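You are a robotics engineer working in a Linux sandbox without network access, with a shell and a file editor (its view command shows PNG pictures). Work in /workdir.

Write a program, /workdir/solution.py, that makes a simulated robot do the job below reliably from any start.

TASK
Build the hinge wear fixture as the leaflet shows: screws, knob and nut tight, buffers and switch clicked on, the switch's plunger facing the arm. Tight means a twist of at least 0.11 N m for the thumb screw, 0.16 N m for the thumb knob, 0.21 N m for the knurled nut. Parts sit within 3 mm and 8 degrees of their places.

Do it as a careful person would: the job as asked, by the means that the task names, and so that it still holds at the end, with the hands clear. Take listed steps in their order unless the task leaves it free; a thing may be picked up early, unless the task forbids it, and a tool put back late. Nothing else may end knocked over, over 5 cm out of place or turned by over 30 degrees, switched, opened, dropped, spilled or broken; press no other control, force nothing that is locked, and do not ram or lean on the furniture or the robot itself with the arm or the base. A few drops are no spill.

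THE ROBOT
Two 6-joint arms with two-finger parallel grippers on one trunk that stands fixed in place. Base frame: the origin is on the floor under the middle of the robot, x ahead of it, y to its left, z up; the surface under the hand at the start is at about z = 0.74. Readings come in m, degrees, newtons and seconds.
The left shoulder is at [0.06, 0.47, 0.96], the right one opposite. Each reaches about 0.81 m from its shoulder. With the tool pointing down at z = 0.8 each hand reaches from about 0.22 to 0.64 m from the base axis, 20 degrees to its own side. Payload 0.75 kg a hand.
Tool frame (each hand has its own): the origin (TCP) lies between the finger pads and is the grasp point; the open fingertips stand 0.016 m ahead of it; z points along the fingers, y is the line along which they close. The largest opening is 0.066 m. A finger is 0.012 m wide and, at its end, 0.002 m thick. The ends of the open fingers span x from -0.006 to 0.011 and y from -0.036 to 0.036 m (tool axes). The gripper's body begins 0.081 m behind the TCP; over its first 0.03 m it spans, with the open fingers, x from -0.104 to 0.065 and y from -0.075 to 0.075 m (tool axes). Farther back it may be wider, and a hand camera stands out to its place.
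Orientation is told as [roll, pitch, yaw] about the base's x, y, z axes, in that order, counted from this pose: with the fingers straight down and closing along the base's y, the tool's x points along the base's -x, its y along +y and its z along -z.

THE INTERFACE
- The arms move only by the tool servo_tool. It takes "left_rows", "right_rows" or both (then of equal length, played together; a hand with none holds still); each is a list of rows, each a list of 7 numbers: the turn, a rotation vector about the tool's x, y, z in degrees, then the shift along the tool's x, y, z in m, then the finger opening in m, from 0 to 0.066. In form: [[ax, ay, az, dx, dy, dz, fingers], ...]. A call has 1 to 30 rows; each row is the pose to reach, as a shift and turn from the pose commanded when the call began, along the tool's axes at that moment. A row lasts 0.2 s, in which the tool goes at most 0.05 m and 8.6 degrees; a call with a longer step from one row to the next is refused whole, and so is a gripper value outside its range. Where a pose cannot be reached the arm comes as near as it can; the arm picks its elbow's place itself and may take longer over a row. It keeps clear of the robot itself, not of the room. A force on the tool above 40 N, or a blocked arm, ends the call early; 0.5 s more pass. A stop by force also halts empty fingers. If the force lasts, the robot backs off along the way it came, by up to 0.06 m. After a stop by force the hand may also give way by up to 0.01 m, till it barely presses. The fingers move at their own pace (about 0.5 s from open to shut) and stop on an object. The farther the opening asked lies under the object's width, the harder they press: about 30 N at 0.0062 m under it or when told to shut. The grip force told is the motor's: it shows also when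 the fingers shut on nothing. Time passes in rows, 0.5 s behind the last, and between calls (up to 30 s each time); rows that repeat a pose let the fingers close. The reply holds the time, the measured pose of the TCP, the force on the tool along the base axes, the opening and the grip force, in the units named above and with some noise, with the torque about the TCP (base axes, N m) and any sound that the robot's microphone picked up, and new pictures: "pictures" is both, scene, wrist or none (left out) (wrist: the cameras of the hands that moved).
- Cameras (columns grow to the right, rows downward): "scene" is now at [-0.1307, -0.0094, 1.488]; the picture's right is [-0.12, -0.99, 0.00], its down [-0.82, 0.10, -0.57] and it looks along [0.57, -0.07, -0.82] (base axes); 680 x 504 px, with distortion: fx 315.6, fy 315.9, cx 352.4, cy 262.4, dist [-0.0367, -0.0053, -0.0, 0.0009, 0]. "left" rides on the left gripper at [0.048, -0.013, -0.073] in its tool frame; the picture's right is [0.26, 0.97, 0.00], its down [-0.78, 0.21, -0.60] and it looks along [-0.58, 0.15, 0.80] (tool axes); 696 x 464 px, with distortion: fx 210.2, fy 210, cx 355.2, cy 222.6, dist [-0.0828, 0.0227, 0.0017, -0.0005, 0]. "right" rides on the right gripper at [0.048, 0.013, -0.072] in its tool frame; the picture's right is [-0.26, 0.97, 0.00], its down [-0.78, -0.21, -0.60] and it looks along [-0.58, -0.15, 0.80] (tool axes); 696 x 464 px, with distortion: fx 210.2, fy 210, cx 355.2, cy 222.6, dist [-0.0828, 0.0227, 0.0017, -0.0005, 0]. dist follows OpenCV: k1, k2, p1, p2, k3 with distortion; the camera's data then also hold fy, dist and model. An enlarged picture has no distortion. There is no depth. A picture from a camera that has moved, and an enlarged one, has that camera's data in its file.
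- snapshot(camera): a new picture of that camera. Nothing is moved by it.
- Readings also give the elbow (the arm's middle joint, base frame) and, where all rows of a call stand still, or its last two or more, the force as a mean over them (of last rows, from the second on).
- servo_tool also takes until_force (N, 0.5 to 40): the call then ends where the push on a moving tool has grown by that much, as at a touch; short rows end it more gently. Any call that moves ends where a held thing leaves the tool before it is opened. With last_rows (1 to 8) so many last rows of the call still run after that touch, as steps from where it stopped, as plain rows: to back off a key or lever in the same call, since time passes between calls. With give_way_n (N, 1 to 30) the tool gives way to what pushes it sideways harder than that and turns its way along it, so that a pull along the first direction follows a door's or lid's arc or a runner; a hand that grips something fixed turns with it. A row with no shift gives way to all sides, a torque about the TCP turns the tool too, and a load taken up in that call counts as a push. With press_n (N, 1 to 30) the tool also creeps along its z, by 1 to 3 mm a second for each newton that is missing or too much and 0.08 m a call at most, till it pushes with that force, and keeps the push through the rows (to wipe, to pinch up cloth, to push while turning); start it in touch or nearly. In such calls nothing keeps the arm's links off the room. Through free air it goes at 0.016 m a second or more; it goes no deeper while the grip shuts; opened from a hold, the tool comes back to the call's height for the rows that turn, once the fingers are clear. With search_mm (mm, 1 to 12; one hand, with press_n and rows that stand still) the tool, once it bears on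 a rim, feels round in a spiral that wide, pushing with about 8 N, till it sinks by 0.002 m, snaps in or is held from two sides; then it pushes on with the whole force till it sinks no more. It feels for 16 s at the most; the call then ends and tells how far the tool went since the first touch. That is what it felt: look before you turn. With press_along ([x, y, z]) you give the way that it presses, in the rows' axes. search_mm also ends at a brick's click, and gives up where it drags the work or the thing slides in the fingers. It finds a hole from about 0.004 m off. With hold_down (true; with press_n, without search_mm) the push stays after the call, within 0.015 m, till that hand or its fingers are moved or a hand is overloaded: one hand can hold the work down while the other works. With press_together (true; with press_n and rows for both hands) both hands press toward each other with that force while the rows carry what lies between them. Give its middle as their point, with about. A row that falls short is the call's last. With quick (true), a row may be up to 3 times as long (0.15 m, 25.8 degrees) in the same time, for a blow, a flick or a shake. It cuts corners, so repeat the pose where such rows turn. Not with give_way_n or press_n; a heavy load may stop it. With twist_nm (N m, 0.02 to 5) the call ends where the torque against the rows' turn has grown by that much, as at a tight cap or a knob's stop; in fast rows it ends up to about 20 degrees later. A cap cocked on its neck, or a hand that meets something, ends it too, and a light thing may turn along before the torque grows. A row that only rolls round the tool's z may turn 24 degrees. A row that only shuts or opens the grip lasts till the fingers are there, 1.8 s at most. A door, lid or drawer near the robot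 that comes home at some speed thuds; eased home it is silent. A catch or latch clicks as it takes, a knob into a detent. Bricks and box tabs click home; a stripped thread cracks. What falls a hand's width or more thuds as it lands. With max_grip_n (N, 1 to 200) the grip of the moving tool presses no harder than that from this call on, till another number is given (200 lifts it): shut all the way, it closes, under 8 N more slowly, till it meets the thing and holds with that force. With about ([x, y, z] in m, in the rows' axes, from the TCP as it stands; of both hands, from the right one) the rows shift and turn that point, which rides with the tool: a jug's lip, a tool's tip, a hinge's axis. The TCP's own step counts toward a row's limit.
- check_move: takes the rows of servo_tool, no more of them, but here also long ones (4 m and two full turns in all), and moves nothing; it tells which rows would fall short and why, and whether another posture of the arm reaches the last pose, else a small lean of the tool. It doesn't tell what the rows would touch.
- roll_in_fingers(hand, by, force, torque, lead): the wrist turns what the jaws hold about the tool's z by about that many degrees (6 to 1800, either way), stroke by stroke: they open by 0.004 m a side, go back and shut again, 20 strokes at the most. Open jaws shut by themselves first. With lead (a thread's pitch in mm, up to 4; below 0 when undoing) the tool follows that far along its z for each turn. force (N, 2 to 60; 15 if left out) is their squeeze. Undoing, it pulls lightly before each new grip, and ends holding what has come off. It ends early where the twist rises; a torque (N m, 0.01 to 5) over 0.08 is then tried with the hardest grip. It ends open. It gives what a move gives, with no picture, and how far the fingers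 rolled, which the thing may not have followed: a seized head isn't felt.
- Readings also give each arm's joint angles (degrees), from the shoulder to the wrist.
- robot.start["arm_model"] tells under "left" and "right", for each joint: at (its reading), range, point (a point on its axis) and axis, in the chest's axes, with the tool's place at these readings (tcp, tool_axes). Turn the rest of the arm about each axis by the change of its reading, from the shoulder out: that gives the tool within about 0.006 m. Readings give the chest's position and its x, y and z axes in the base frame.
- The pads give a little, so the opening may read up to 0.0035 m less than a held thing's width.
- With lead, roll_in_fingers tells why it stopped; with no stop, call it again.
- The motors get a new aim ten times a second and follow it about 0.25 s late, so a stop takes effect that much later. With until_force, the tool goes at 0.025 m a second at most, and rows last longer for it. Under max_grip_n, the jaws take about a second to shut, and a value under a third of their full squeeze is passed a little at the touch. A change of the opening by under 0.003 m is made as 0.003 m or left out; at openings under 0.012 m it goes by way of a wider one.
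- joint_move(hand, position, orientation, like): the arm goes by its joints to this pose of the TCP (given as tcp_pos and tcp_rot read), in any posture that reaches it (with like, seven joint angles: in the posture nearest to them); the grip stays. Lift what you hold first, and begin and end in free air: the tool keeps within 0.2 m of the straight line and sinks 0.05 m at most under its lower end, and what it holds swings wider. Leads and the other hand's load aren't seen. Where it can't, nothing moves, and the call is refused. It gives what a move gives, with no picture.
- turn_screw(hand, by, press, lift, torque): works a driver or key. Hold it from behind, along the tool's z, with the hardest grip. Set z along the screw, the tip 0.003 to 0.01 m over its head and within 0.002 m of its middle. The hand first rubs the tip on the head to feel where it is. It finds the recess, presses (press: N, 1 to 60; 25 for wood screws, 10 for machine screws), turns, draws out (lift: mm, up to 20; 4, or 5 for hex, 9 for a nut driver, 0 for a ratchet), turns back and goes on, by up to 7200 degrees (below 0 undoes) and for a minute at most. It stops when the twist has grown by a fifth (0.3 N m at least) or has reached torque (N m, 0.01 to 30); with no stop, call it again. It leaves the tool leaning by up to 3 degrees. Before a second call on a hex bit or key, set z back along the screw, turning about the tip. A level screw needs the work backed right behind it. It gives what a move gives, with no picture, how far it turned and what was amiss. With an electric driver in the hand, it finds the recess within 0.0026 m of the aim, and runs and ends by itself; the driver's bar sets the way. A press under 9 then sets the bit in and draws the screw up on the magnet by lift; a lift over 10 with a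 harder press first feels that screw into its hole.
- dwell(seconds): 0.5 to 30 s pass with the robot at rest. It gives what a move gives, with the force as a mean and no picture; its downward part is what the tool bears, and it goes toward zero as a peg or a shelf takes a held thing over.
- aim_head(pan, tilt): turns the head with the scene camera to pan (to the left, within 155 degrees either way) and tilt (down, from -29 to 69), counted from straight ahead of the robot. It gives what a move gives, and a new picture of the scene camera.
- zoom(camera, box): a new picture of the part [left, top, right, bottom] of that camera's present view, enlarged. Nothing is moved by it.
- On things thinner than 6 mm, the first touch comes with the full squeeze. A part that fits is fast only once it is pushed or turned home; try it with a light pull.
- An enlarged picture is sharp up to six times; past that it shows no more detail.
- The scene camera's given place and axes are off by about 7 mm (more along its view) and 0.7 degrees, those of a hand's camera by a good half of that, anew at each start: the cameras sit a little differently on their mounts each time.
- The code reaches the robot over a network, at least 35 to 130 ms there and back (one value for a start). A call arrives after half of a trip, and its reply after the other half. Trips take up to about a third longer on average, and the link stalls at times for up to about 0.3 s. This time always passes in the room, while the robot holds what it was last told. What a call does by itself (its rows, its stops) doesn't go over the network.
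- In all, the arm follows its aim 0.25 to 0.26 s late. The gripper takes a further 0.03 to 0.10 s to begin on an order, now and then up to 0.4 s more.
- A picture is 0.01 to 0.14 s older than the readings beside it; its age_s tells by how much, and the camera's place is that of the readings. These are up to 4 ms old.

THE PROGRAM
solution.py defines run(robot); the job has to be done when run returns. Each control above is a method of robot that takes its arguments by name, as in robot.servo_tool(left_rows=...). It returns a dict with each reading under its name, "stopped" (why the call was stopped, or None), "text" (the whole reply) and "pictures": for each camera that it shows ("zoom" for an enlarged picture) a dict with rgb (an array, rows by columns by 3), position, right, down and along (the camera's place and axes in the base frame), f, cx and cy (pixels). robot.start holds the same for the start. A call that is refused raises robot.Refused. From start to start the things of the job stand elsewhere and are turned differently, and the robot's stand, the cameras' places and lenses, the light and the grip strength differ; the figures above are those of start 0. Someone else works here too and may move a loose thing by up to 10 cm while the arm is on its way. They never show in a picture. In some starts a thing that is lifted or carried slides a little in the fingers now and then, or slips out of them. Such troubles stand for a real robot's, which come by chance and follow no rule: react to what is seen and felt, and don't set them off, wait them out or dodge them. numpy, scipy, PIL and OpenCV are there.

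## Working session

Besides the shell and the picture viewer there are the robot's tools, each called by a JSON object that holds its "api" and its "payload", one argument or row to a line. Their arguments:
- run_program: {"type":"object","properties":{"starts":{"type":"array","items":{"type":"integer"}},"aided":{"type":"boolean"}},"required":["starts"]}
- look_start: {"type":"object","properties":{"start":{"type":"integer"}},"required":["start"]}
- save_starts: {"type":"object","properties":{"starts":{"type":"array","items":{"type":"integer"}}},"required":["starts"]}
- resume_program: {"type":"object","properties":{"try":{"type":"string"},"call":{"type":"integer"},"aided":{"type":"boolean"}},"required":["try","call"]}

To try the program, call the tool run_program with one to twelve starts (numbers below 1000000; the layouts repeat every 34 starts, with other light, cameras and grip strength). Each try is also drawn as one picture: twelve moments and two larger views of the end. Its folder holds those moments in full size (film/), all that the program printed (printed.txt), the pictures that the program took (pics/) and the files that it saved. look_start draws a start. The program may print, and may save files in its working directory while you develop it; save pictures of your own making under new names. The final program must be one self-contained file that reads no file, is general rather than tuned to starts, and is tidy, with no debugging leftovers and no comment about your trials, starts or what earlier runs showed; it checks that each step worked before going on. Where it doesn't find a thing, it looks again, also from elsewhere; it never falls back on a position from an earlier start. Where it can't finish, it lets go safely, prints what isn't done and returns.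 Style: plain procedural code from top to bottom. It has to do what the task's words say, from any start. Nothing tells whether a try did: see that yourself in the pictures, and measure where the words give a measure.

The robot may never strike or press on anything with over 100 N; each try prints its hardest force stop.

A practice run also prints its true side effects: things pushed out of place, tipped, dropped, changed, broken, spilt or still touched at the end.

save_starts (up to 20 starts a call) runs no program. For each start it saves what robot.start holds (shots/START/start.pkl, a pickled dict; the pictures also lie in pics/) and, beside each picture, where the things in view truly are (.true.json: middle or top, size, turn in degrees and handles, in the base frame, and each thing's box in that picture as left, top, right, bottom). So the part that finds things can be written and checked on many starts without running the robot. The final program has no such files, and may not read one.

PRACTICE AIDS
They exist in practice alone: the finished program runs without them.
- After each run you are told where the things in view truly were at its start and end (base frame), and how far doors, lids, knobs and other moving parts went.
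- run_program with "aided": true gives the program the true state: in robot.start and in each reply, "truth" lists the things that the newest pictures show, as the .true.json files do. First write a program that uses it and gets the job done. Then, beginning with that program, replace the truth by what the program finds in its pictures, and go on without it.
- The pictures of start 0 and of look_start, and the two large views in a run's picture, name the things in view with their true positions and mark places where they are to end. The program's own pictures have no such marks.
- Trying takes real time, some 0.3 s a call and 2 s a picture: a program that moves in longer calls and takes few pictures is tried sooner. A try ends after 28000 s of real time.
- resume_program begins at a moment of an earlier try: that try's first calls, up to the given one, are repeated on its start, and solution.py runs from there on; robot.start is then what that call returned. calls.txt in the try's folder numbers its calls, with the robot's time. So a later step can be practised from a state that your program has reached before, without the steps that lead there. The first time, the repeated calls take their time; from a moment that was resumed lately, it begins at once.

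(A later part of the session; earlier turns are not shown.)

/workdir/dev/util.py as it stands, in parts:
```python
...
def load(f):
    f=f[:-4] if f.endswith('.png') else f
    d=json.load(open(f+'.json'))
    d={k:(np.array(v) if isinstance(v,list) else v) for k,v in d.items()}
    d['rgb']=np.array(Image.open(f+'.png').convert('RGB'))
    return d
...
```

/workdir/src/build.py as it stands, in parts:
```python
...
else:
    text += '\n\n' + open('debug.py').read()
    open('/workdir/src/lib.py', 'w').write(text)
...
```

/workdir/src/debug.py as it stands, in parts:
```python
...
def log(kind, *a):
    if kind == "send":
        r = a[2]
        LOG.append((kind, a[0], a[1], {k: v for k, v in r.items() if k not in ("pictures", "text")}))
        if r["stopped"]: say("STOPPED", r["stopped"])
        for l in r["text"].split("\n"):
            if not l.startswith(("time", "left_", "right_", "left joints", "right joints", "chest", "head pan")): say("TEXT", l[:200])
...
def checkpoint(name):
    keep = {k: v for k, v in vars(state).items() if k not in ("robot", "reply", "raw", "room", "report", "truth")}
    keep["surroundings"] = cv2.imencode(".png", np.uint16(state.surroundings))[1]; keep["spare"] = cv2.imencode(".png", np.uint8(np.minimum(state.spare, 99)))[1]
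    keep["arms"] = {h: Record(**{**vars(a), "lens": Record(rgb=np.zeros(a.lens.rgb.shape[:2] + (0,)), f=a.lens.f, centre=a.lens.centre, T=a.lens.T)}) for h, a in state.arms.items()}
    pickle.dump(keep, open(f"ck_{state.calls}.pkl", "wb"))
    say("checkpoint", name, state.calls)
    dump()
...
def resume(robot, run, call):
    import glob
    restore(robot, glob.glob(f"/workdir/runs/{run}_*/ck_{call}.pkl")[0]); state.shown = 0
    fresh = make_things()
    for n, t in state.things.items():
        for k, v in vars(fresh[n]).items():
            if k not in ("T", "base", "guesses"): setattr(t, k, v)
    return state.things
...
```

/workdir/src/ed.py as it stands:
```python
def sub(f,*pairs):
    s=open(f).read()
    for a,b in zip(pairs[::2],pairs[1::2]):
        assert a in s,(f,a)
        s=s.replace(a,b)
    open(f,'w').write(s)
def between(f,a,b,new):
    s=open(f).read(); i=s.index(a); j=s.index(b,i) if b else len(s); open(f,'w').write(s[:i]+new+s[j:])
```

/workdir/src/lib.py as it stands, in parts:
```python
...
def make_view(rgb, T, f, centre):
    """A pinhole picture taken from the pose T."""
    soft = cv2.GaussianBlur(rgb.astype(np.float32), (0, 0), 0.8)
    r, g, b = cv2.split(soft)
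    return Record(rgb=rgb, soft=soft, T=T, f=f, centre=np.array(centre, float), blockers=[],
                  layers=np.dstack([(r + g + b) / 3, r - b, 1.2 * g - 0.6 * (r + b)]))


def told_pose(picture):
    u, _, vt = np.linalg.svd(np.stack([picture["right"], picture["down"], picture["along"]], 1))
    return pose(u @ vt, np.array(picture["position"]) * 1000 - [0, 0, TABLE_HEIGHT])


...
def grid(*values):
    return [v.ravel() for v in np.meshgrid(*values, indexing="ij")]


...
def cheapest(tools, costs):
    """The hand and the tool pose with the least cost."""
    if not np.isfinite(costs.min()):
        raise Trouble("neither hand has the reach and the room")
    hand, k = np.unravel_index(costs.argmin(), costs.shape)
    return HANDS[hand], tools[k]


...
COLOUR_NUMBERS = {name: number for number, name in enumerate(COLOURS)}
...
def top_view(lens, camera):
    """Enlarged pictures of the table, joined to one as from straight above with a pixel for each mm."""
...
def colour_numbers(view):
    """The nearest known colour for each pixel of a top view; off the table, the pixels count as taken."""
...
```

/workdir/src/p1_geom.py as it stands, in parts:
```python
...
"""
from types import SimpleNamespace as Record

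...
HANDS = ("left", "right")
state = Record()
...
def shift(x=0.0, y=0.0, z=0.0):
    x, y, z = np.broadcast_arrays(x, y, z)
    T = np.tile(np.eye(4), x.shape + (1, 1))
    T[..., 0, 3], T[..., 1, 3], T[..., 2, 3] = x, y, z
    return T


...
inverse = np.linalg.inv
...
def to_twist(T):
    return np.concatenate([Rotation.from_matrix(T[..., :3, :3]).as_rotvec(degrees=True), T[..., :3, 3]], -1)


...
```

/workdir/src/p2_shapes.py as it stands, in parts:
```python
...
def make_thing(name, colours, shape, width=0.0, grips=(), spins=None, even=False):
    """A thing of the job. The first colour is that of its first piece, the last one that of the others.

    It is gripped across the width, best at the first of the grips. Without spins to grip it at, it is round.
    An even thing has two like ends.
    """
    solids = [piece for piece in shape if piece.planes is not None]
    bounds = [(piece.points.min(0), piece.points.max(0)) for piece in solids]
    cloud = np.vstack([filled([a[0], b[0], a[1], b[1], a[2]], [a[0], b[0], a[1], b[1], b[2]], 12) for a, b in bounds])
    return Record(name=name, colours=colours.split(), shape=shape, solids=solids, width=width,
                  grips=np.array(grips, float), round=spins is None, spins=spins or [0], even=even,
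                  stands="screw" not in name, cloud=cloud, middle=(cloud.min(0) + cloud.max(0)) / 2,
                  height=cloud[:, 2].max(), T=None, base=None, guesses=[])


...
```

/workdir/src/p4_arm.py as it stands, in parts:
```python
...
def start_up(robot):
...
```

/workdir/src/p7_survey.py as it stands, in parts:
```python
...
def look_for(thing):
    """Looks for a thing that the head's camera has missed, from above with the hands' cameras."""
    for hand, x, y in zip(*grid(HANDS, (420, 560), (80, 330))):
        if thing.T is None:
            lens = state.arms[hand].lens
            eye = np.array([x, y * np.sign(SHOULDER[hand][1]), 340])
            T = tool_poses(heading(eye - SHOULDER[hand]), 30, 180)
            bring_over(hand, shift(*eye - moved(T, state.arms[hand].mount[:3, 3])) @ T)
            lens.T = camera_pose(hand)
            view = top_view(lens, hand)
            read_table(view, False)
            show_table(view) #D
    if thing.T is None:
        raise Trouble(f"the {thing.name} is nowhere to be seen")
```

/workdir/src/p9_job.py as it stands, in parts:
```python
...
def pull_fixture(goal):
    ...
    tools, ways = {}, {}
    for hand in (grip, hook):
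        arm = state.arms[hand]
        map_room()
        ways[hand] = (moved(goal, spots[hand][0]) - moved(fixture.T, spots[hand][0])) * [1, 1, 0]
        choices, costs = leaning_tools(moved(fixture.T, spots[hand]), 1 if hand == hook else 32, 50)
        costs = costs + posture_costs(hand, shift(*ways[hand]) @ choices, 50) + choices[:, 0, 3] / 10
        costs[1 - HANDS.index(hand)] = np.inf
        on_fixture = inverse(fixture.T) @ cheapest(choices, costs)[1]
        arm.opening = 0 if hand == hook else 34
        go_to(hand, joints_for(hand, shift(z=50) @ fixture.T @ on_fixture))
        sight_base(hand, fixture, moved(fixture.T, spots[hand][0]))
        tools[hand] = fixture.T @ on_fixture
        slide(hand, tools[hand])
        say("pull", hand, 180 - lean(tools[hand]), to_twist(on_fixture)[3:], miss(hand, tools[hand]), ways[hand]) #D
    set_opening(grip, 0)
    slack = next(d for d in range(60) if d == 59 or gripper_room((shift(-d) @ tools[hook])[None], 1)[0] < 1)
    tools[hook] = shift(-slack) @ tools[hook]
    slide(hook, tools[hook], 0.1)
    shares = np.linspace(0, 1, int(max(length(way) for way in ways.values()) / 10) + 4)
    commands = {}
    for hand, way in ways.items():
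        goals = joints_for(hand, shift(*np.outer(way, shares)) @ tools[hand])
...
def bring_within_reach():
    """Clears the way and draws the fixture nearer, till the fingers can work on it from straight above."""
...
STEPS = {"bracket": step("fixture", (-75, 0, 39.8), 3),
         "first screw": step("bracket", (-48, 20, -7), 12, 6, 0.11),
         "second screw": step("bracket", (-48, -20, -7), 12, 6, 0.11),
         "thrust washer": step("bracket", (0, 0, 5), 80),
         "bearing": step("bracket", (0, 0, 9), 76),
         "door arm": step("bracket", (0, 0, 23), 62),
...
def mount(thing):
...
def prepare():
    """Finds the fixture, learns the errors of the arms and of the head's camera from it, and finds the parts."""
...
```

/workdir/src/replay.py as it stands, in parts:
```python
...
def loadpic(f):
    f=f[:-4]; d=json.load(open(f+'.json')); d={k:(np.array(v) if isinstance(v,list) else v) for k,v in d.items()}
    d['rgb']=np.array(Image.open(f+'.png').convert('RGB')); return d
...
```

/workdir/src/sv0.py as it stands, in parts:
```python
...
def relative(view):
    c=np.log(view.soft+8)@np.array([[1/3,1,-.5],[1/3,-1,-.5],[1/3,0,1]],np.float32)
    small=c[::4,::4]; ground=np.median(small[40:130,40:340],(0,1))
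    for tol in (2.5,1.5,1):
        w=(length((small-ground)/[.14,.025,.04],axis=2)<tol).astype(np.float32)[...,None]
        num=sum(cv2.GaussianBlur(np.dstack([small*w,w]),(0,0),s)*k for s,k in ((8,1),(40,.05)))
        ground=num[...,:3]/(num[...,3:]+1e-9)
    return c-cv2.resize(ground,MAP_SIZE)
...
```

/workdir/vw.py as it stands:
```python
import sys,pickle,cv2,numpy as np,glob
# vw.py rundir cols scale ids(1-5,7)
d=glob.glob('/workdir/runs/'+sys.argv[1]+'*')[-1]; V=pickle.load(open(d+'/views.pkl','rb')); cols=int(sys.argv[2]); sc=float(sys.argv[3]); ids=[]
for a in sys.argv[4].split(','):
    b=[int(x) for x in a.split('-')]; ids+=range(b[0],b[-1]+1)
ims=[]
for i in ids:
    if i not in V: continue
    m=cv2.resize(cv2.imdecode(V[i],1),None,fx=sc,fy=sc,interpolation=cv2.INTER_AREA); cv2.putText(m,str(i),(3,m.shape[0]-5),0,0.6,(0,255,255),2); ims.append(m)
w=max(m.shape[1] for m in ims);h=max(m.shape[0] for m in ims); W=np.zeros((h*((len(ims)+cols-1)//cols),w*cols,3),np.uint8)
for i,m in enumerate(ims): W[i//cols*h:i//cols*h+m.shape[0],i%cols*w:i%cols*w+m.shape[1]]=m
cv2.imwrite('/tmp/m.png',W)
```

View /workdir/start0/pics/000_scene.png

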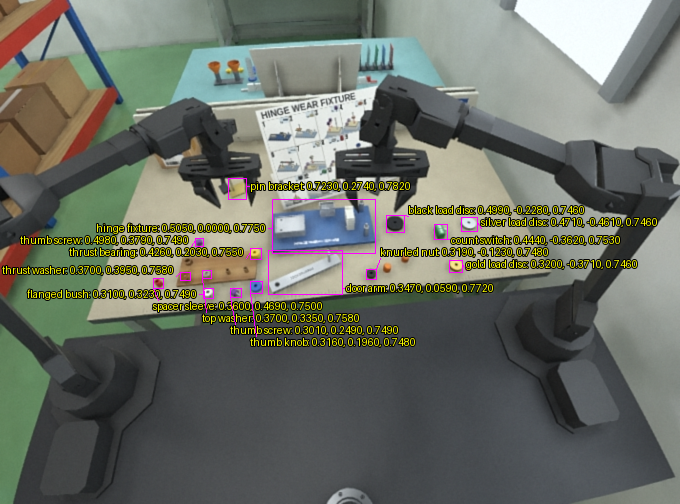

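```bash
cd /workdir/src; python - <<'E'
from ed import *
sub('p9_job.py','on_fixture = inverse(fixture.T) @ cheapest(choices, costs)[1]','hold = inverse(fixture.T) @ cheapest(choices, costs)[1]',
 'shift(z=50) @ fixture.T @ on_fixture','shift(z=50) @ fixture.T @ hold','tools[hand] = fixture.T @ on_fixture','tools[hand] = fixture.T @ hold','to_twist(on_fixture)[3:]','to_twist(hold)[3:]')
sub('p7_survey.py','for hand, x, y in zip(*grid(HANDS, (420, 560), (80, 330))):','for hand, x, y in product(HANDS, (420, 560), (80, 330)):')
sub('p1_geom.py','from types import','from itertools import product\nfrom types import')
sub('p2_shapes.py','T=None, base=None, guesses=[])','T=None, base=None, fast=False, guesses=[])')
sub('debug.py','("T", "base", "guesses")','("T", "base", "guesses", "fast")')
E
cat > x9.py <<'E'
def experiment(robot):
    start_up(robot)
    prepare()
    checkpoint("prepared")
    bring_within_reach()
    for name in list(STEPS):
        mount(state.things[name]); checkpoint("mounted " + name)
E
python build.py x9.py
```

```text
(no output)
```

{"api": "run_program", "payload": {
  "starts": [0]
}}

```text
start 0: the program ran to its end; ended at 202 s after 99 calls; force stops 0; side effects: none; picture: runs/023_start0/film.png
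truly, at the start (base frame, m): hinge fixture middle [0.505, 0.0, 0.775], turned -90.0 degrees; pin bracket middle [0.723, 0.274, 0.782], turned 116.0 degrees; thrust washer middle [0.37, 0.395, 0.758], turned -90.0 degrees; thrust bearing middle [0.426, 0.203, 0.755], turned -131.0 degrees; door arm middle [0.347, 0.059, 0.772], turned -68.0 degrees; flanged bush middle [0.31, 0.323, 0.749], turned -44.0 degrees; spacer sleeve middle [0.36, 0.469, 0.75], turned 175.0 degrees; top washer middle [0.37, 0.335, 0.758], turned -90.0 degrees; black load disc middle [0.499, -0.228, 0.746], turned -46.0 degrees; silver load disc middle [0.471, -0.461, 0.746], turned -124.0 degrees; gold load disc middle [0.32, -0.371, 0.746], turned 136.0 degrees; thumb screw middle [0.498, 0.379, 0.749], turned 20.0 degrees; thumb screw middle [0.301, 0.249, 0.749], turned -125.0 degrees; thumb knob middle [0.316, 0.196, 0.748], turned 75.0 degrees; knurled nut middle [0.319, -0.123, 0.748], turned -90.0 degrees; count switch middle [0.444, -0.362, 0.753], turned 4.0 degrees
truly, at the end (base frame, m): hinge fixture middle [0.485, 0.001, 0.775], turned -89.0 degrees; pin bracket middle [0.723, 0.274, 0.782], turned 116.0 degrees; thrust washer middle [0.37, 0.395, 0.758], turned -90.0 degrees; thrust bearing middle [0.426, 0.203, 0.755], turned -131.0 degrees; door arm middle [0.335, 0.038, 0.772], turned -90.0 degrees; flanged bush middle [0.31, 0.323, 0.749], turned -44.0 degrees; spacer sleeve middle [0.36, 0.469, 0.75], turned 175.0 degrees; top washer middle [0.37, 0.335, 0.758], turned -90.0 degrees; black load disc middle [0.499, -0.228, 0.746], turned -46.0 degrees; silver load disc middle [0.471, -0.461, 0.746], turned -124.0 degrees; gold load disc middle [0.32, -0.371, 0.746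], turned 136.0 degrees; thumb screw middle [0.498, 0.379, 0.749], turned 20.0 degrees; thumb screw middle [0.301, 0.249, 0.749], turned -125.0 degrees; thumb knob middle [0.316, 0.196, 0.748], turned 75.0 degrees; knurled nut middle [0.319, -0.123, 0.748], turned -90.0 degrees; count switch middle [0.444, -0.362, 0.753], turned 4.0 degrees
n run
    experiment(Counted(robot))
    ~~~~~~~~~~^^^^^^^^^^^^^^^^
  File "solution.py", line 1843, in experiment
    bring_within_reach()
    ~~~~~~~~~~~~~~~~~~^^
  File "solution.py", line 1512, in bring_within_reach
    pull_fixture(goal)
    ~~~~~~~~~~~~^^^^^^
  File "solution.py", line 1489, in pull_fixture
    send(commands)
    ~~~~^^^^^^^^^^
  File "solution.py", line 502, in send
    raise Trouble(f"the arm was stopped: {reply['stopped']}")
<run_path>.Trouble: the arm was stopped: stopped in row 8 (right hand): the held thing left the tool; the commanded pose is now the measured one
```

```bash
cd /workdir; grep -v calibration runs/023_start0/say.txt | cut -c1-260; ls runs/023_start0
```

```text
[15|35s] view 1 15 fingers 0.67/490
[17|37s] view 2 17 fingers 0.67/486
[60|94s] scene 0.9775784753363229 [ -0.31   0.48   0.18 -13.04  -4.48  10.31]
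[69|113s] view 23 table; missing ['gold disc'] weak [] odd []
[69|113s] checkpoint prepared 69
[69|114s] goal [  0.   0. -90. 470.   0.   0.] 0.16195349604689552 now [  0.     0.   -89.82 510.06   2.36   0.  ] inf
[69|114s] route door arm right [340. 125.   0.] tilt 15.0 15.0 grip [90.  0.  8.] costs [0.14 0.14 6.66]
[71|124s] view 24 71 spot door arm 1.00/409
[71|124s] spot [-1.14  1.53  0.59] [-0.    0.    0.01] at [351.24  62.62  33.09] 0.0
[73|125s] view 25 73 spot door arm 0.98/418
[73|125s] spot [0.21 0.15 0.23] [-0.   -0.   -0.04] at [351.45  62.77  33.32] 0.0
[75|127s] settle [ 0.81 -0.13  0.54]
[78|130s]   slipped? 0.81 0.98
[78|130s] view 26 78 hold door arm 0.98/375
[78|130s] hold gap 33.6 turn [-0.08 -0.46  0.21] shift [ 1.46 -0.24 -1.24]
[80|133s] view 27 80 hold door arm 0.99/375
[80|133s] hold gap 33.6 turn [-0.05 -0.02 -0.02] shift [0.02 0.01 0.07]
[84|136s] touch down [0.64 0.35 1.05]
[86|138s] checkpoint cleared 86
[88|141s] view 28 88 seat fixture 0.87/471
[88|141s] fixture [-0.06  0.55 -0.22] [-0.02  0.06 -0.06]
[89|142s] view 29 89 seat fixture 0.77/250
[89|142s] base [ 0.07 -0.03  0.34]
[90|143s] pull right 9.94239737273466 [126.85 -54.62  55.31] [1.71 0.34 1.35] [-40.47  -2.2    0.  ]
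[92|146s] view 30 92 seat fixture 1.00/190
[92|146s] fixture [-0.18 -0.46  0.1 ] [0.02 0.04 0.03]
[93|147s] view 31 93 seat fixture 0.89/275
[93|147s] base [ 0.02  0.03 -0.24]
[94|148s] pull left 19.976422803900903 [-122.5    53.99   38.46] [-0.81 -1.29 -3.74] [-39.93  -2.9    0.  ]
[97|153s] STOPPED stopped in row 8 (right hand): the held thing left the tool; the commanded pose is now the measured one
[97|153s] TEXT stopped in row 8 (right hand): the held thing left the tool; the commanded pose is now the measured one
[99|154s] Traceback (most recent call last):
  File "solution.py", line 1850, in run
    experiment(Counted(robot))
    ~~~~~~~~~~^^^^^^^^^^^^^^^^
  File "solution.py", line 1843, in experiment
    bring_within_reach()
    ~~~~~~~~~~~~~~~~~~^^
  File "solution.py", line 1512, in bring_within_reach
    pull_fixture(goal)
    ~~~~~~~~~~~~^^^^^^
  File "solution.py", line 1489, in pull_fixture
    send(commands)
    ~~~~^^^^^^^^^^
  File "solution.py", line 502, in send
    raise Trouble(f"the arm was stopped: {reply['stopped']}")
<run_path>.Trouble: the arm was stopped: stopped in row 8 (right hand): the held thing left the tool; the commanded pose is now the measured one

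[99|154s] end
calls.txt
ck_69.pkl
ck_86.pkl
film
film.png
log.pkl
pics
printed.txt
say.txt
solution.py
views.pkl
```

View /workdir/runs/023_start0/film.png

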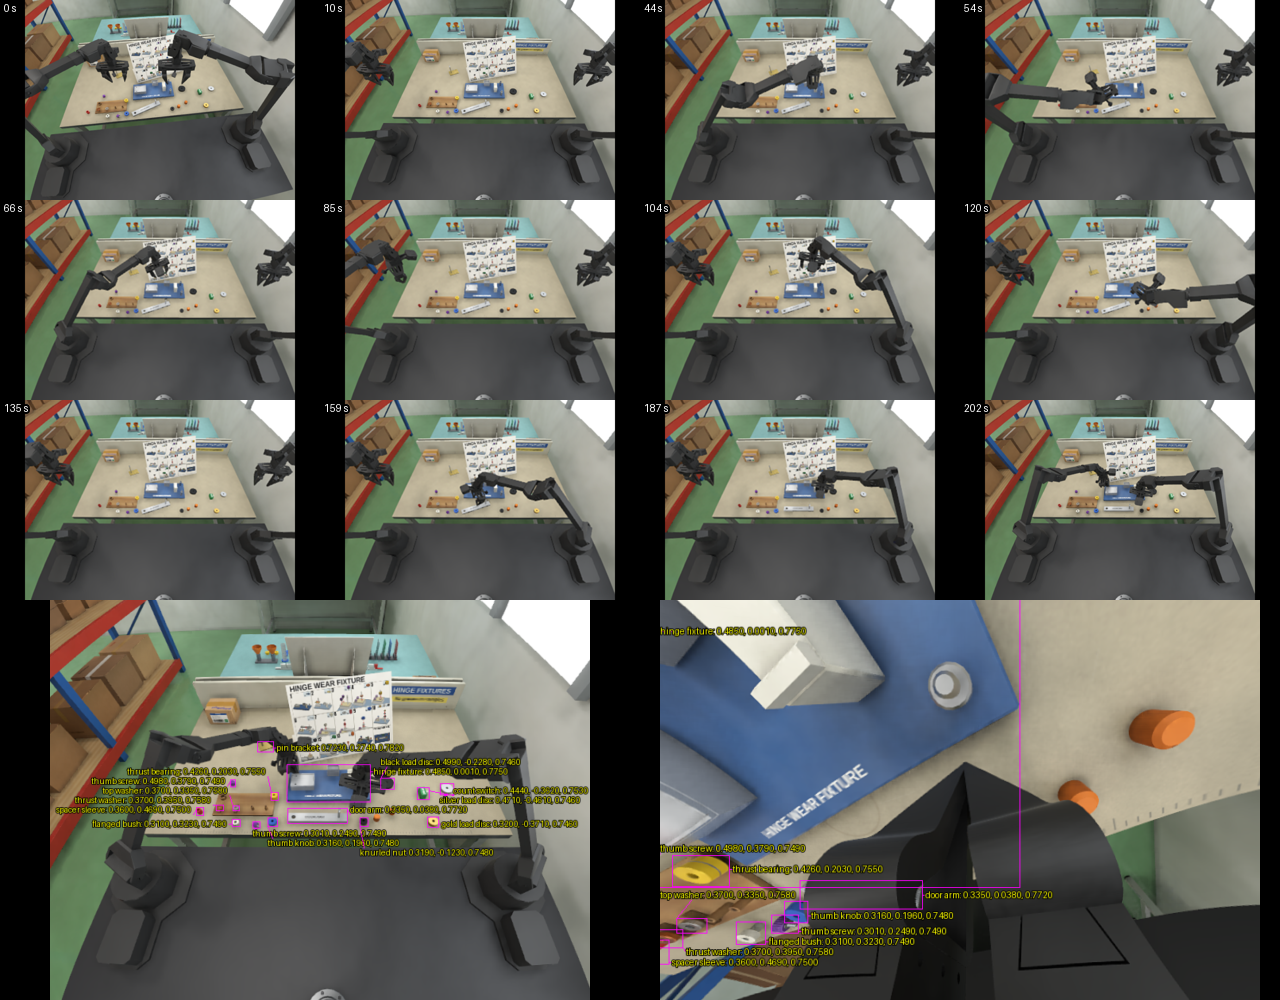

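```bash
cd /workdir; python vw.py 023 1 1 23; python - <<'E'
import pickle,numpy as np
np.set_printoptions(precision=1,suppress=True,linewidth=200)
L=pickle.load(open('/workdir/runs/023_start0/log.pkl','rb'))
S=[l for l in L if l[0]=='send']
for l in S[-6:]:
    r=l[3]; print(r['time'],{k:r[k] for k in r if any(x in k for x in('tcp','force','gap'))})
E
grep -n "" runs/007*/calls.txt | tail -12 | cut -c1-200
```

```text
187.1 {'left_tcp_pos': [0.2989, 0.4991, 1.0501], 'left_tcp_rot': [-0.1, -0.1, 0.3], 'left_force': [0.6, 0.1, 0.4], 'left_finger_gap': 0.066, 'left_finger_force': 0.1, 'right_tcp_pos': [0.4537, -0.1286, 0.7968], 'right_tcp_rot': [2.0, 10.7, 170.1], 'right_force': [1.3, 1.4, 4.2], 'right_finger_gap': 0.0336, 'right_finger_force': 0.1}
192.2 {'left_tcp_pos': [0.559, 0.1239, 0.8287], 'left_tcp_rot': [-2.6, -20.3, -88.0], 'left_force': [-14.1, 8.2, 1.6], 'left_finger_gap': 0.0, 'left_finger_force': 23.3, 'right_tcp_pos': [0.4527, -0.1292, 0.7953], 'right_tcp_rot': [2.1, 10.6, 170.2], 'right_force': [1.4, 1.0, 2.8], 'right_finger_gap': 0.0336, 'right_finger_force': 0.1}
194.7 {'left_tcp_pos': [0.5593, 0.1237, 0.7759], 'left_tcp_rot': [-2.7, -20.3, -87.6], 'left_force': [-1.0, 0.1, 1.3], 'left_finger_gap': 0.0, 'left_finger_force': 22.9, 'right_tcp_pos': [0.4524, -0.1294, 0.7948], 'right_tcp_rot': [2.2, 10.5, 170.2], 'right_force': [-0.8, -0.2, 3.3], 'right_finger_gap': 0.0336, 'right_finger_force': 0.1}
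196.1 {'left_tcp_pos': [0.5595, 0.124, 0.7758], 'left_tcp_rot': [-2.8, -20.3, -87.6], 'left_force': [-2.5, 2.2, 0.8], 'left_mean force': [-2.86, 1.35, 1.91], 'left_finger_gap': 0.0, 'left_finger_force': 22.7, 'right_tcp_pos': [0.4524, -0.1294, 0.7946], 'right_tcp_rot': [2.2, 10.5, 170.3], 'right_force': [-1.5, -1.1, 5.2], 'right_mean force': [-0.37, -0.67, 3.89], 'right_finger_gap': 0.0156, 'right_finger_force': 30.0}
198.0 {'left_tcp_pos': [0.5506, 0.1238, 0.7806], 'left_tcp_rot': [-2.5, -20.4, -87.5], 'left_force': [18.1, -10.1, -5.1], 'left_finger_gap': 0.0, 'left_finger_force': 22.6, 'right_tcp_pos': [0.4525, -0.1294, 0.7946], 'right_tcp_rot': [2.2, 10.5, 170.3], 'right_force': [-1.1, -0.9, 4.5], 'right_finger_gap': 0.0156, 'right_finger_force': 29.9}
200.6 {'left_tcp_pos': [0.5224, 0.1242, 0.7865], 'left_tcp_rot': [-1.4, -21.3, -87.9], 'left_force': [-0.9, 0.3, -1.8], 'left_finger_gap': 0.0, 'left_finger_force': 22.7, 'right_tcp_pos': [0.3969, -0.1165, 0.7923], 'right_tcp_rot': [2.0, 9.0, 171.7], 'right_force': [3.6, 2.6, 0.2], 'right_finger_gap': 0.0, 'right_finger_force': 23.5}
9:9 15.0 s servo_tool
10:10 16.4 s servo_tool
11:11 17.8 s servo_tool
12:12 19.2 s servo_tool
13:13 20.6 s servo_tool
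14:14 22.0 s servo_tool
15:15 23.4 s servo_tool
16:16 24.8 s servo_tool
17:17 26.2 s servo_tool
18:18 26.3 s zoom
19:19 27.7 s servo_tool
20:20 29.5 s servo_tool
```

View /tmp/m.png

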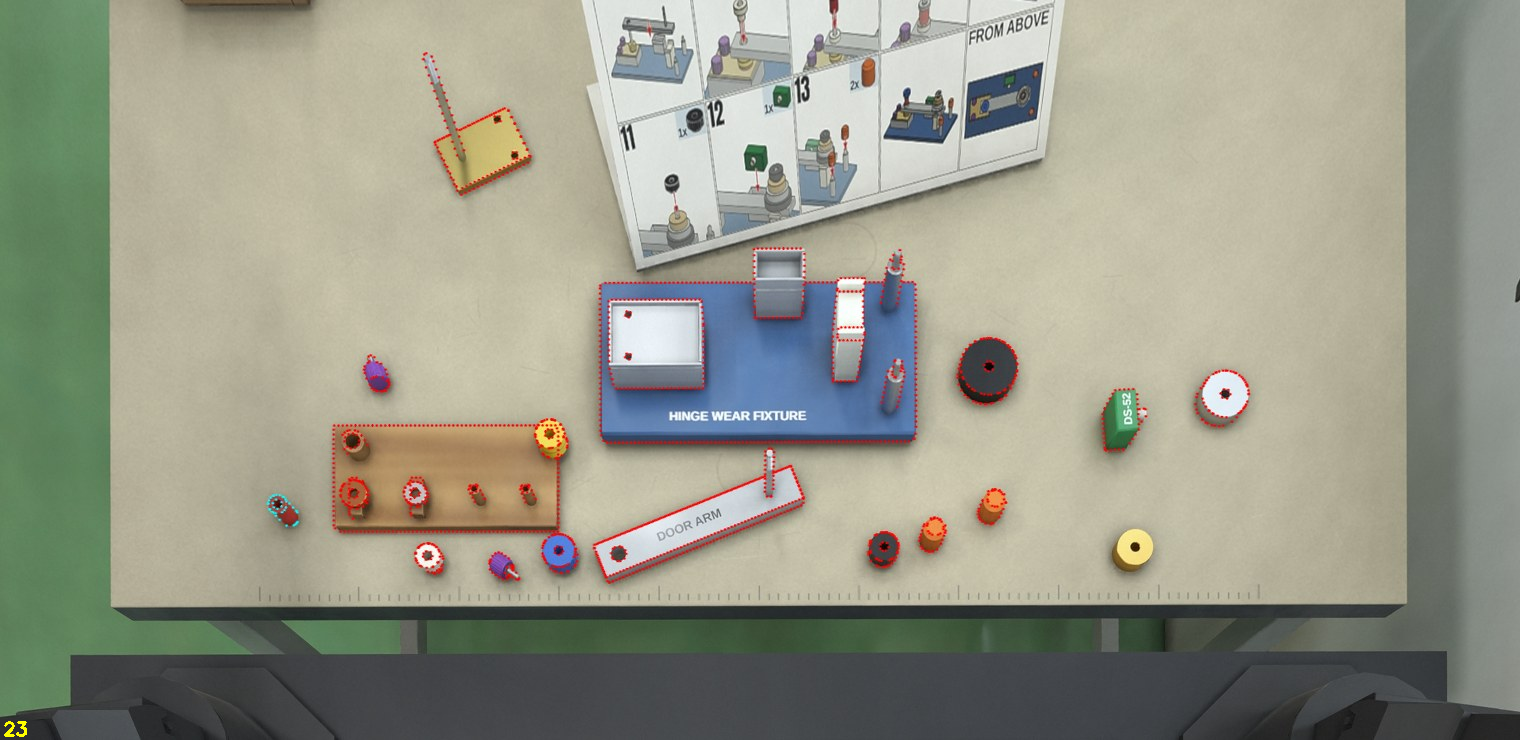

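```bash
cd /workdir/src; cat sv1.py; cat sv0.py | head -40; ls ../runs/023_start0/pics | head -80 | tr '\n' ' '; cat ../runs/023_start0/pics/062_zoom.json 2>/dev/null | head -30
```

```text
from sv0 import *
def sketchim(v):
    im=v.rgb.copy()
    for t in placed():
        try:
            e=edge_profiles(v,t.shape,t.T,2)
        except Exception: e=None
        vv=make_view(v.rgb[:8,:8],v.T,v.f,v.centre); M=inverse(v.T)@t.T
        for u in project(v,moved(t.T,outline(t.shape,inverse(M)[:3,3],3/v.f)[0])): cv2.circle(im,tuple(int(a) for a in u*16),10,(255,0,0) if t.name!='sleeve' else (0,255,255),-1,cv2.LINE_AA,4)
    im[cv2.morphologyEx(np.uint8(state.surroundings>0),cv2.MORPH_GRADIENT,np.ones((3,3)))>0]=(255,0,255)
    im[(state.spare>0)&(state.spare<3)]=(0,255,255)
    return im
if __name__=='__main__':
  for n in [int(a) for a in sys.argv[1:]] or N:
    state.things=make_things(); state.fixture=state.things['fixture']; state.report=[]
    v=pano(n); t0=time.time(); read_table(v,True); tt=truth_things(truth(n)); R=dict(state.report)
    Image.fromarray(sketchim(v)).save(f'/tmp/sv{n}.png')
    off=np.median([centre(state.things[k])-moved(T,state.things[k].middle) for k,T in tt.items() if state.things[k].T is not None],0)
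    print(n,'time',round(time.time()-t0),'offset',off,'missing',[t.name for t in state.things.values() if t.T is None])
    for k,t in state.things.items():
        if t.T is None: continue
        Ts=[T for kk,T in tt.items() if kk.split()[-1]==k.split()[-1]=='screw' or kk==k]
        if not Ts:
            if R[k][0,0]<1.2 or lean(t.T)>1: print('    ',k,centre(t),lean(t.T).round(),R[k][:2].round(2).tolist())
            continue
        T=min(Ts,key=lambda T:length(moved(T,t.middle)-centre(t))); d=centre(t)-moved(T,t.middle)-off
        tl=lean(T); tl=min(tl,180-tl) if t.even else tl
        if length(d[:2])>12 or abs(d[2])>3 or abs(lean(t.T)-tl)>5 or R[k][0,0]<1.2 or (not t.round and differences(t,t.T,T)>4): print('    ',k,d,'lean',lean(t.T).round(),tl.round(),R[k][:2].round(2).tolist(),[round(float(lean(g))) for g in t.guesses])
from lib import *
from replay import *
N=[0,1,2,3,4,5,7,8,12,13,17,18]
def pano(n):
    tiles=[loadpic(f) for f in sorted(glob.glob(f'../runs/008_start{n}/pics/*zoom.png'))]
    eye=told_pose(tiles[0])[:3,3]
    T=shift(*eye)@turn('z',-90)@turn('x',180)
    return make_view(np.array(Image.open(f'/tmp/pano{n}.png')),T,eye[2],map_pixels(eye))
def truth(n): return pickle.load(open(f'../runs/008_start{n}/log.pkl','rb'))[2][2]['truth']
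def relative(view):
    c=np.log(view.soft+8)@np.array([[1/3,1,-.5],[1/3,-1,-.5],[1/3,0,1]],np.float32)
    small=c[::4,::4]; ground=np.median(small[40:130,40:340],(0,1))
    for tol in (2.5,1.5,1):
        w=(length((small-ground)/[.14,.025,.04],axis=2)<tol).astype(np.float32)[...,None]
        num=sum(cv2.GaussianBlur(np.dstack([small*w,w]),(0,0),s)*k for s,k in ((8,1),(40,.05)))
        ground=num[...,:3]/(num[...,3:]+1e-9)
    return c-cv2.resize(ground,MAP_SIZE)
if __name__=='__main__':
    state.things=make_things(); out={}; ims=[]
    for n in N:
        v=pano(n); c=relative(v)
        ims.append(np.clip(128+c*[150,400,300],0,255).astype(np.uint8))
        tt=truth_things(truth(n))
        for name,T in tt.items():
            t=state.things[name]
            if 'screw' in name or lean(T)>5: continue
            f=fit(v,t.shape,T,freedom(T[:3,3],(.1,.1,2),(10,10,.1)),16)
            m=np.zeros(MAP_SIZE[::-1],np.uint8); paint(m,project(v,moved(f.T,t.shape[0].points)),1)
            m=cv2.erode(m,np.ones((3,3)))
            out.setdefault(name,[]).append(np.r_[n,f.support,np.percentile(c[m>0],[25,50,75],axis=0).T.ravel()])
    for k,x in out.items():
        x=np.array(x); x=x[x[:,1]>.6]; print(k,len(x),'sup',x[:,1].min().round(2)); print('   ',x[:,2:].min(0),'\n   ',x[:,2:].max(0))
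    Image.fromarray(cv2.resize(np.vstack([np.hstack([ims[a],ims[b]]) for a,b in ((1,8),(9,10))]),None,fx=.62,fy=.62,interpolation=cv2.INTER_AREA)).save('/tmp/m.png')
000_left.json 000_left.png 000_right.json 000_right.png 000_scene.json 000_scene.png 006_scene.json 006_scene.png 007_zoom.json 007_zoom.png 008_zoom.json 008_zoom.png 009_zoom.json 009_zoom.png 010_zoom.json 010_zoom.png 011_zoom.json 011_zoom.png 012_zoom.json 012_zoom.png 013_zoom.json 013_zoom.png 014_zoom.json 014_zoom.png 017_zoom.json 017_zoom.png 019_zoom.json 019_zoom.png 022_zoom.json 022_zoom.png 025_zoom.json 025_zoom.png 027_zoom.json 027_zoom.png 031_zoom.json 031_zoom.png 033_zoom.json 033_zoom.png 036_zoom.json 036_zoom.png 039_zoom.json 039_zoom.png 041_zoom.json 041_zoom.png 044_zoom.json 044_zoom.png 046_zoom.json 046_zoom.png 052_zoom.json 052_zoom.png 055_zoom.json 055_zoom.png 057_zoom.json 057_zoom.png 060_zoom.json 060_zoom.png 062_zoom.json 062_zoom.png 065_zoom.json 065_zoom.png 067_zoom.json 067_zoom.png 070_zoom.json 070_zoom.png 072_zoom.json 072_zoom.png 075_zoom.json 075_zoom.png 078_scene.json 078_scene.png 079_zoom.json 079_zoom.png 080_zoom.json 080_zoom.png 081_zoom.json 081_zoom.png 082_zoom.json 082_zoom.png 083_zoom.json 083_zoom.png {"position": [0.4612, -0.3091, 1.0148], "right": [-0.9309, -0.0607, -0.36], "down": [-0.3647, 0.2007, 0.9093], "along": [0.0171, 0.9778, -0.209], "f": 456.5, "cx": 242.6, "cy": 525.9, "age_s": 0.119}
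```

```bash
cd /workdir/src; cat replay.py; cat > sv2.py <<'E'
from sv0 import *
class Fake:
    def __init__(s,files): s.f=list(files)
    def zoom(s,**k): return {"pictures":{"zoom":loadpic(s.f.pop(0))}}
def top_of(run,k=-1):
    fs=sorted(glob.glob(f'../runs/{run}*/pics/*.png')); i=[j for j,f in enumerate(fs) if f.endswith('_scene.png') and j>3][k]
    p=loadpic(fs[i]); state.robot=Fake(fs[i+1:i+9])
    return top_view(make_view(p["rgb"],told_pose(p),p["f"],(p["cx"],p["cy"])),'scene')
if __name__=='__main__':
    v=top_of('023'); c=relative(v); n=colour_numbers(v)
    ys,xs=np.nonzero(n==COLOUR_NUMBERS['brass']); m=(xs>1000)&(ys>480)&(ys<590)
    print(m.sum(),np.percentile(c[ys[m],xs[m]],[10,50,90],axis=0),np.percentile(v.rgb[ys[m],xs[m]],[10,50,90],axis=0))
    m=(xs<600)&(ys<250); print(m.sum(),np.percentile(c[ys[m],xs[m]],[10,50,90],axis=0),np.percentile(v.rgb[ys[m],xs[m]],[10,50,90],axis=0))
E
python sv2.py; python sv0.py 2>&1 | grep -A2 -E "^(gold|bracket|bearing|thrust)"
```

```text
import pickle, glob, json, os, sys
import numpy as np
from PIL import Image
def loadpic(f):
    f=f[:-4]; d=json.load(open(f+'.json')); d={k:(np.array(v) if isinstance(v,list) else v) for k,v in d.items()}
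    d['rgb']=np.array(Image.open(f+'.png').convert('RGB')); return d
def rundir(p): return sorted(glob.glob('/workdir/runs/'+p+'*'))[-1]
def views(p):
    """logged views of a run, rebuilt"""
    import lib
    d=rundir(p); L=pickle.load(open(d+'/log.pkl','rb')); out=[]
    fs=sorted(glob.glob(d+'/pics/*zoom.png'),key=lambda f:int(os.path.basename(f).split('_')[0]))
    Z=[int(x.split()[0]) for x in open(d+'/calls.txt') if x.split()[3:4]==['zoom']]
    for l in L:
        if l[0]=='view':
            c=fs[:len(fs)-sum(z>l[2] for z in Z)]
            out.append(lib.Record(name=l[1],call=l[2],file=c[-1],T=l[3],f=l[4],centre=l[5],found=l[6],arms=l[7]))
    return out
def getview(v):
    import lib
    return lib.make_view(loadpic(v.file)['rgb'],v.T,v.f,v.centre)
def refine(items,model,P,keys,rounds=(3,2,1.5,1.2,1,1),prior=2.0):
    """items: list of [view,T,errors]"""
    import lib
    P=dict(P)
    for s in rounds:
        m=model(P); D=[]
        for k in keys:
            m2=model(dict(P,**{k:P[k]+0.01})); D.append([(b.points-a.points)/0.01 for a,b in zip(m,m2)])
        H=np.eye(len(keys))/prior**2; g=np.zeros(len(keys)); rs=[]; F=[]
        for it in items:
            f=lib.fit(it[0],m,it[1],it[2],0,(s*1.5,s)); F.append(f)
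            if not f.count: continue
            k,ia,ib=f.raw[:,6:9].astype(int).T; fr=f.raw[:,9:10]; gg=f.edges.slopes@f.T[:3,:3]
            A=np.zeros((len(k),len(keys)))
            for j in range(len(keys)):
                for kk in np.unique(k):
                    q=k==kk; d=D[j][kk]; A[q,j]=((d[ia[q]]*(1-fr[q])+d[ib[q]]*fr[q])*gg[q]).sum(1)
            W=f.weights/(4*s*s); J=f.J
            Hp=(J*W[:,None]).T@J+np.eye(J.shape[1]); C=(A*W[:,None]).T@J
            H+=(A*W[:,None]).T@A-C@np.linalg.solve(Hp,C.T); g+=(A*W[:,None]).T@f.r; rs.append(f.r[f.weights>0.5])
        d=np.linalg.solve(H,g)
        for k,x in zip(keys,d): P[k]=round(float(P[k]+x),2)
    sd=np.sqrt(np.diag(np.linalg.inv(H)))
    print('rms',np.concatenate(rs).std().round(3),' '.join(f'{k}={P[k]}({s:.2f})' for k,s in zip(keys,sd)))
    return P,F
962 [[-0.02  0.05 -0.43]
 [ 0.1   0.06 -0.39]
 [ 0.13  0.08 -0.3 ]] [[226.2 209.1 129. ]
 [248.  228.  138. ]
 [251.  234.  145. ]]
4500 [[-0.35  0.04 -0.37]
 [-0.08  0.05 -0.35]
 [-0.02  0.06 -0.28]] [[146. 135.  87.]
 [199. 183. 113.]
 [210. 194. 121.]]
bracket 12 sup 0.84
    [-0.25 -0.17 -0.13  0.03  0.04  0.05 -0.39 -0.38 -0.37] 
    [-0.05  0.01  0.06  0.06  0.06  0.06 -0.33 -0.31 -0.3 ]
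thrust washer 7 sup 0.85
    [-0.71 -0.64 -0.62  0.41  0.43  0.44 -0.57 -0.56 -0.52] 
    [-0.56 -0.52 -0.51  0.44  0.46  0.47 -0.52 -0.51 -0.49]
bearing 10 sup 0.96
    [-0.62 -0.19 -0.15  0.06  0.06  0.11 -1.28 -1.03 -0.94] 
    [-0.41 -0.06 -0.04  0.11  0.12  0.17 -0.89 -0.71 -0.67]
--
gold disc 11 sup 0.95
    [-0.76 -0.4  -0.39  0.12  0.13  0.17 -0.71 -0.62 -0.6 ] 
    [-0.46  0.09  0.12  0.18  0.19  0.22 -0.55 -0.51 -0.5 ]
```

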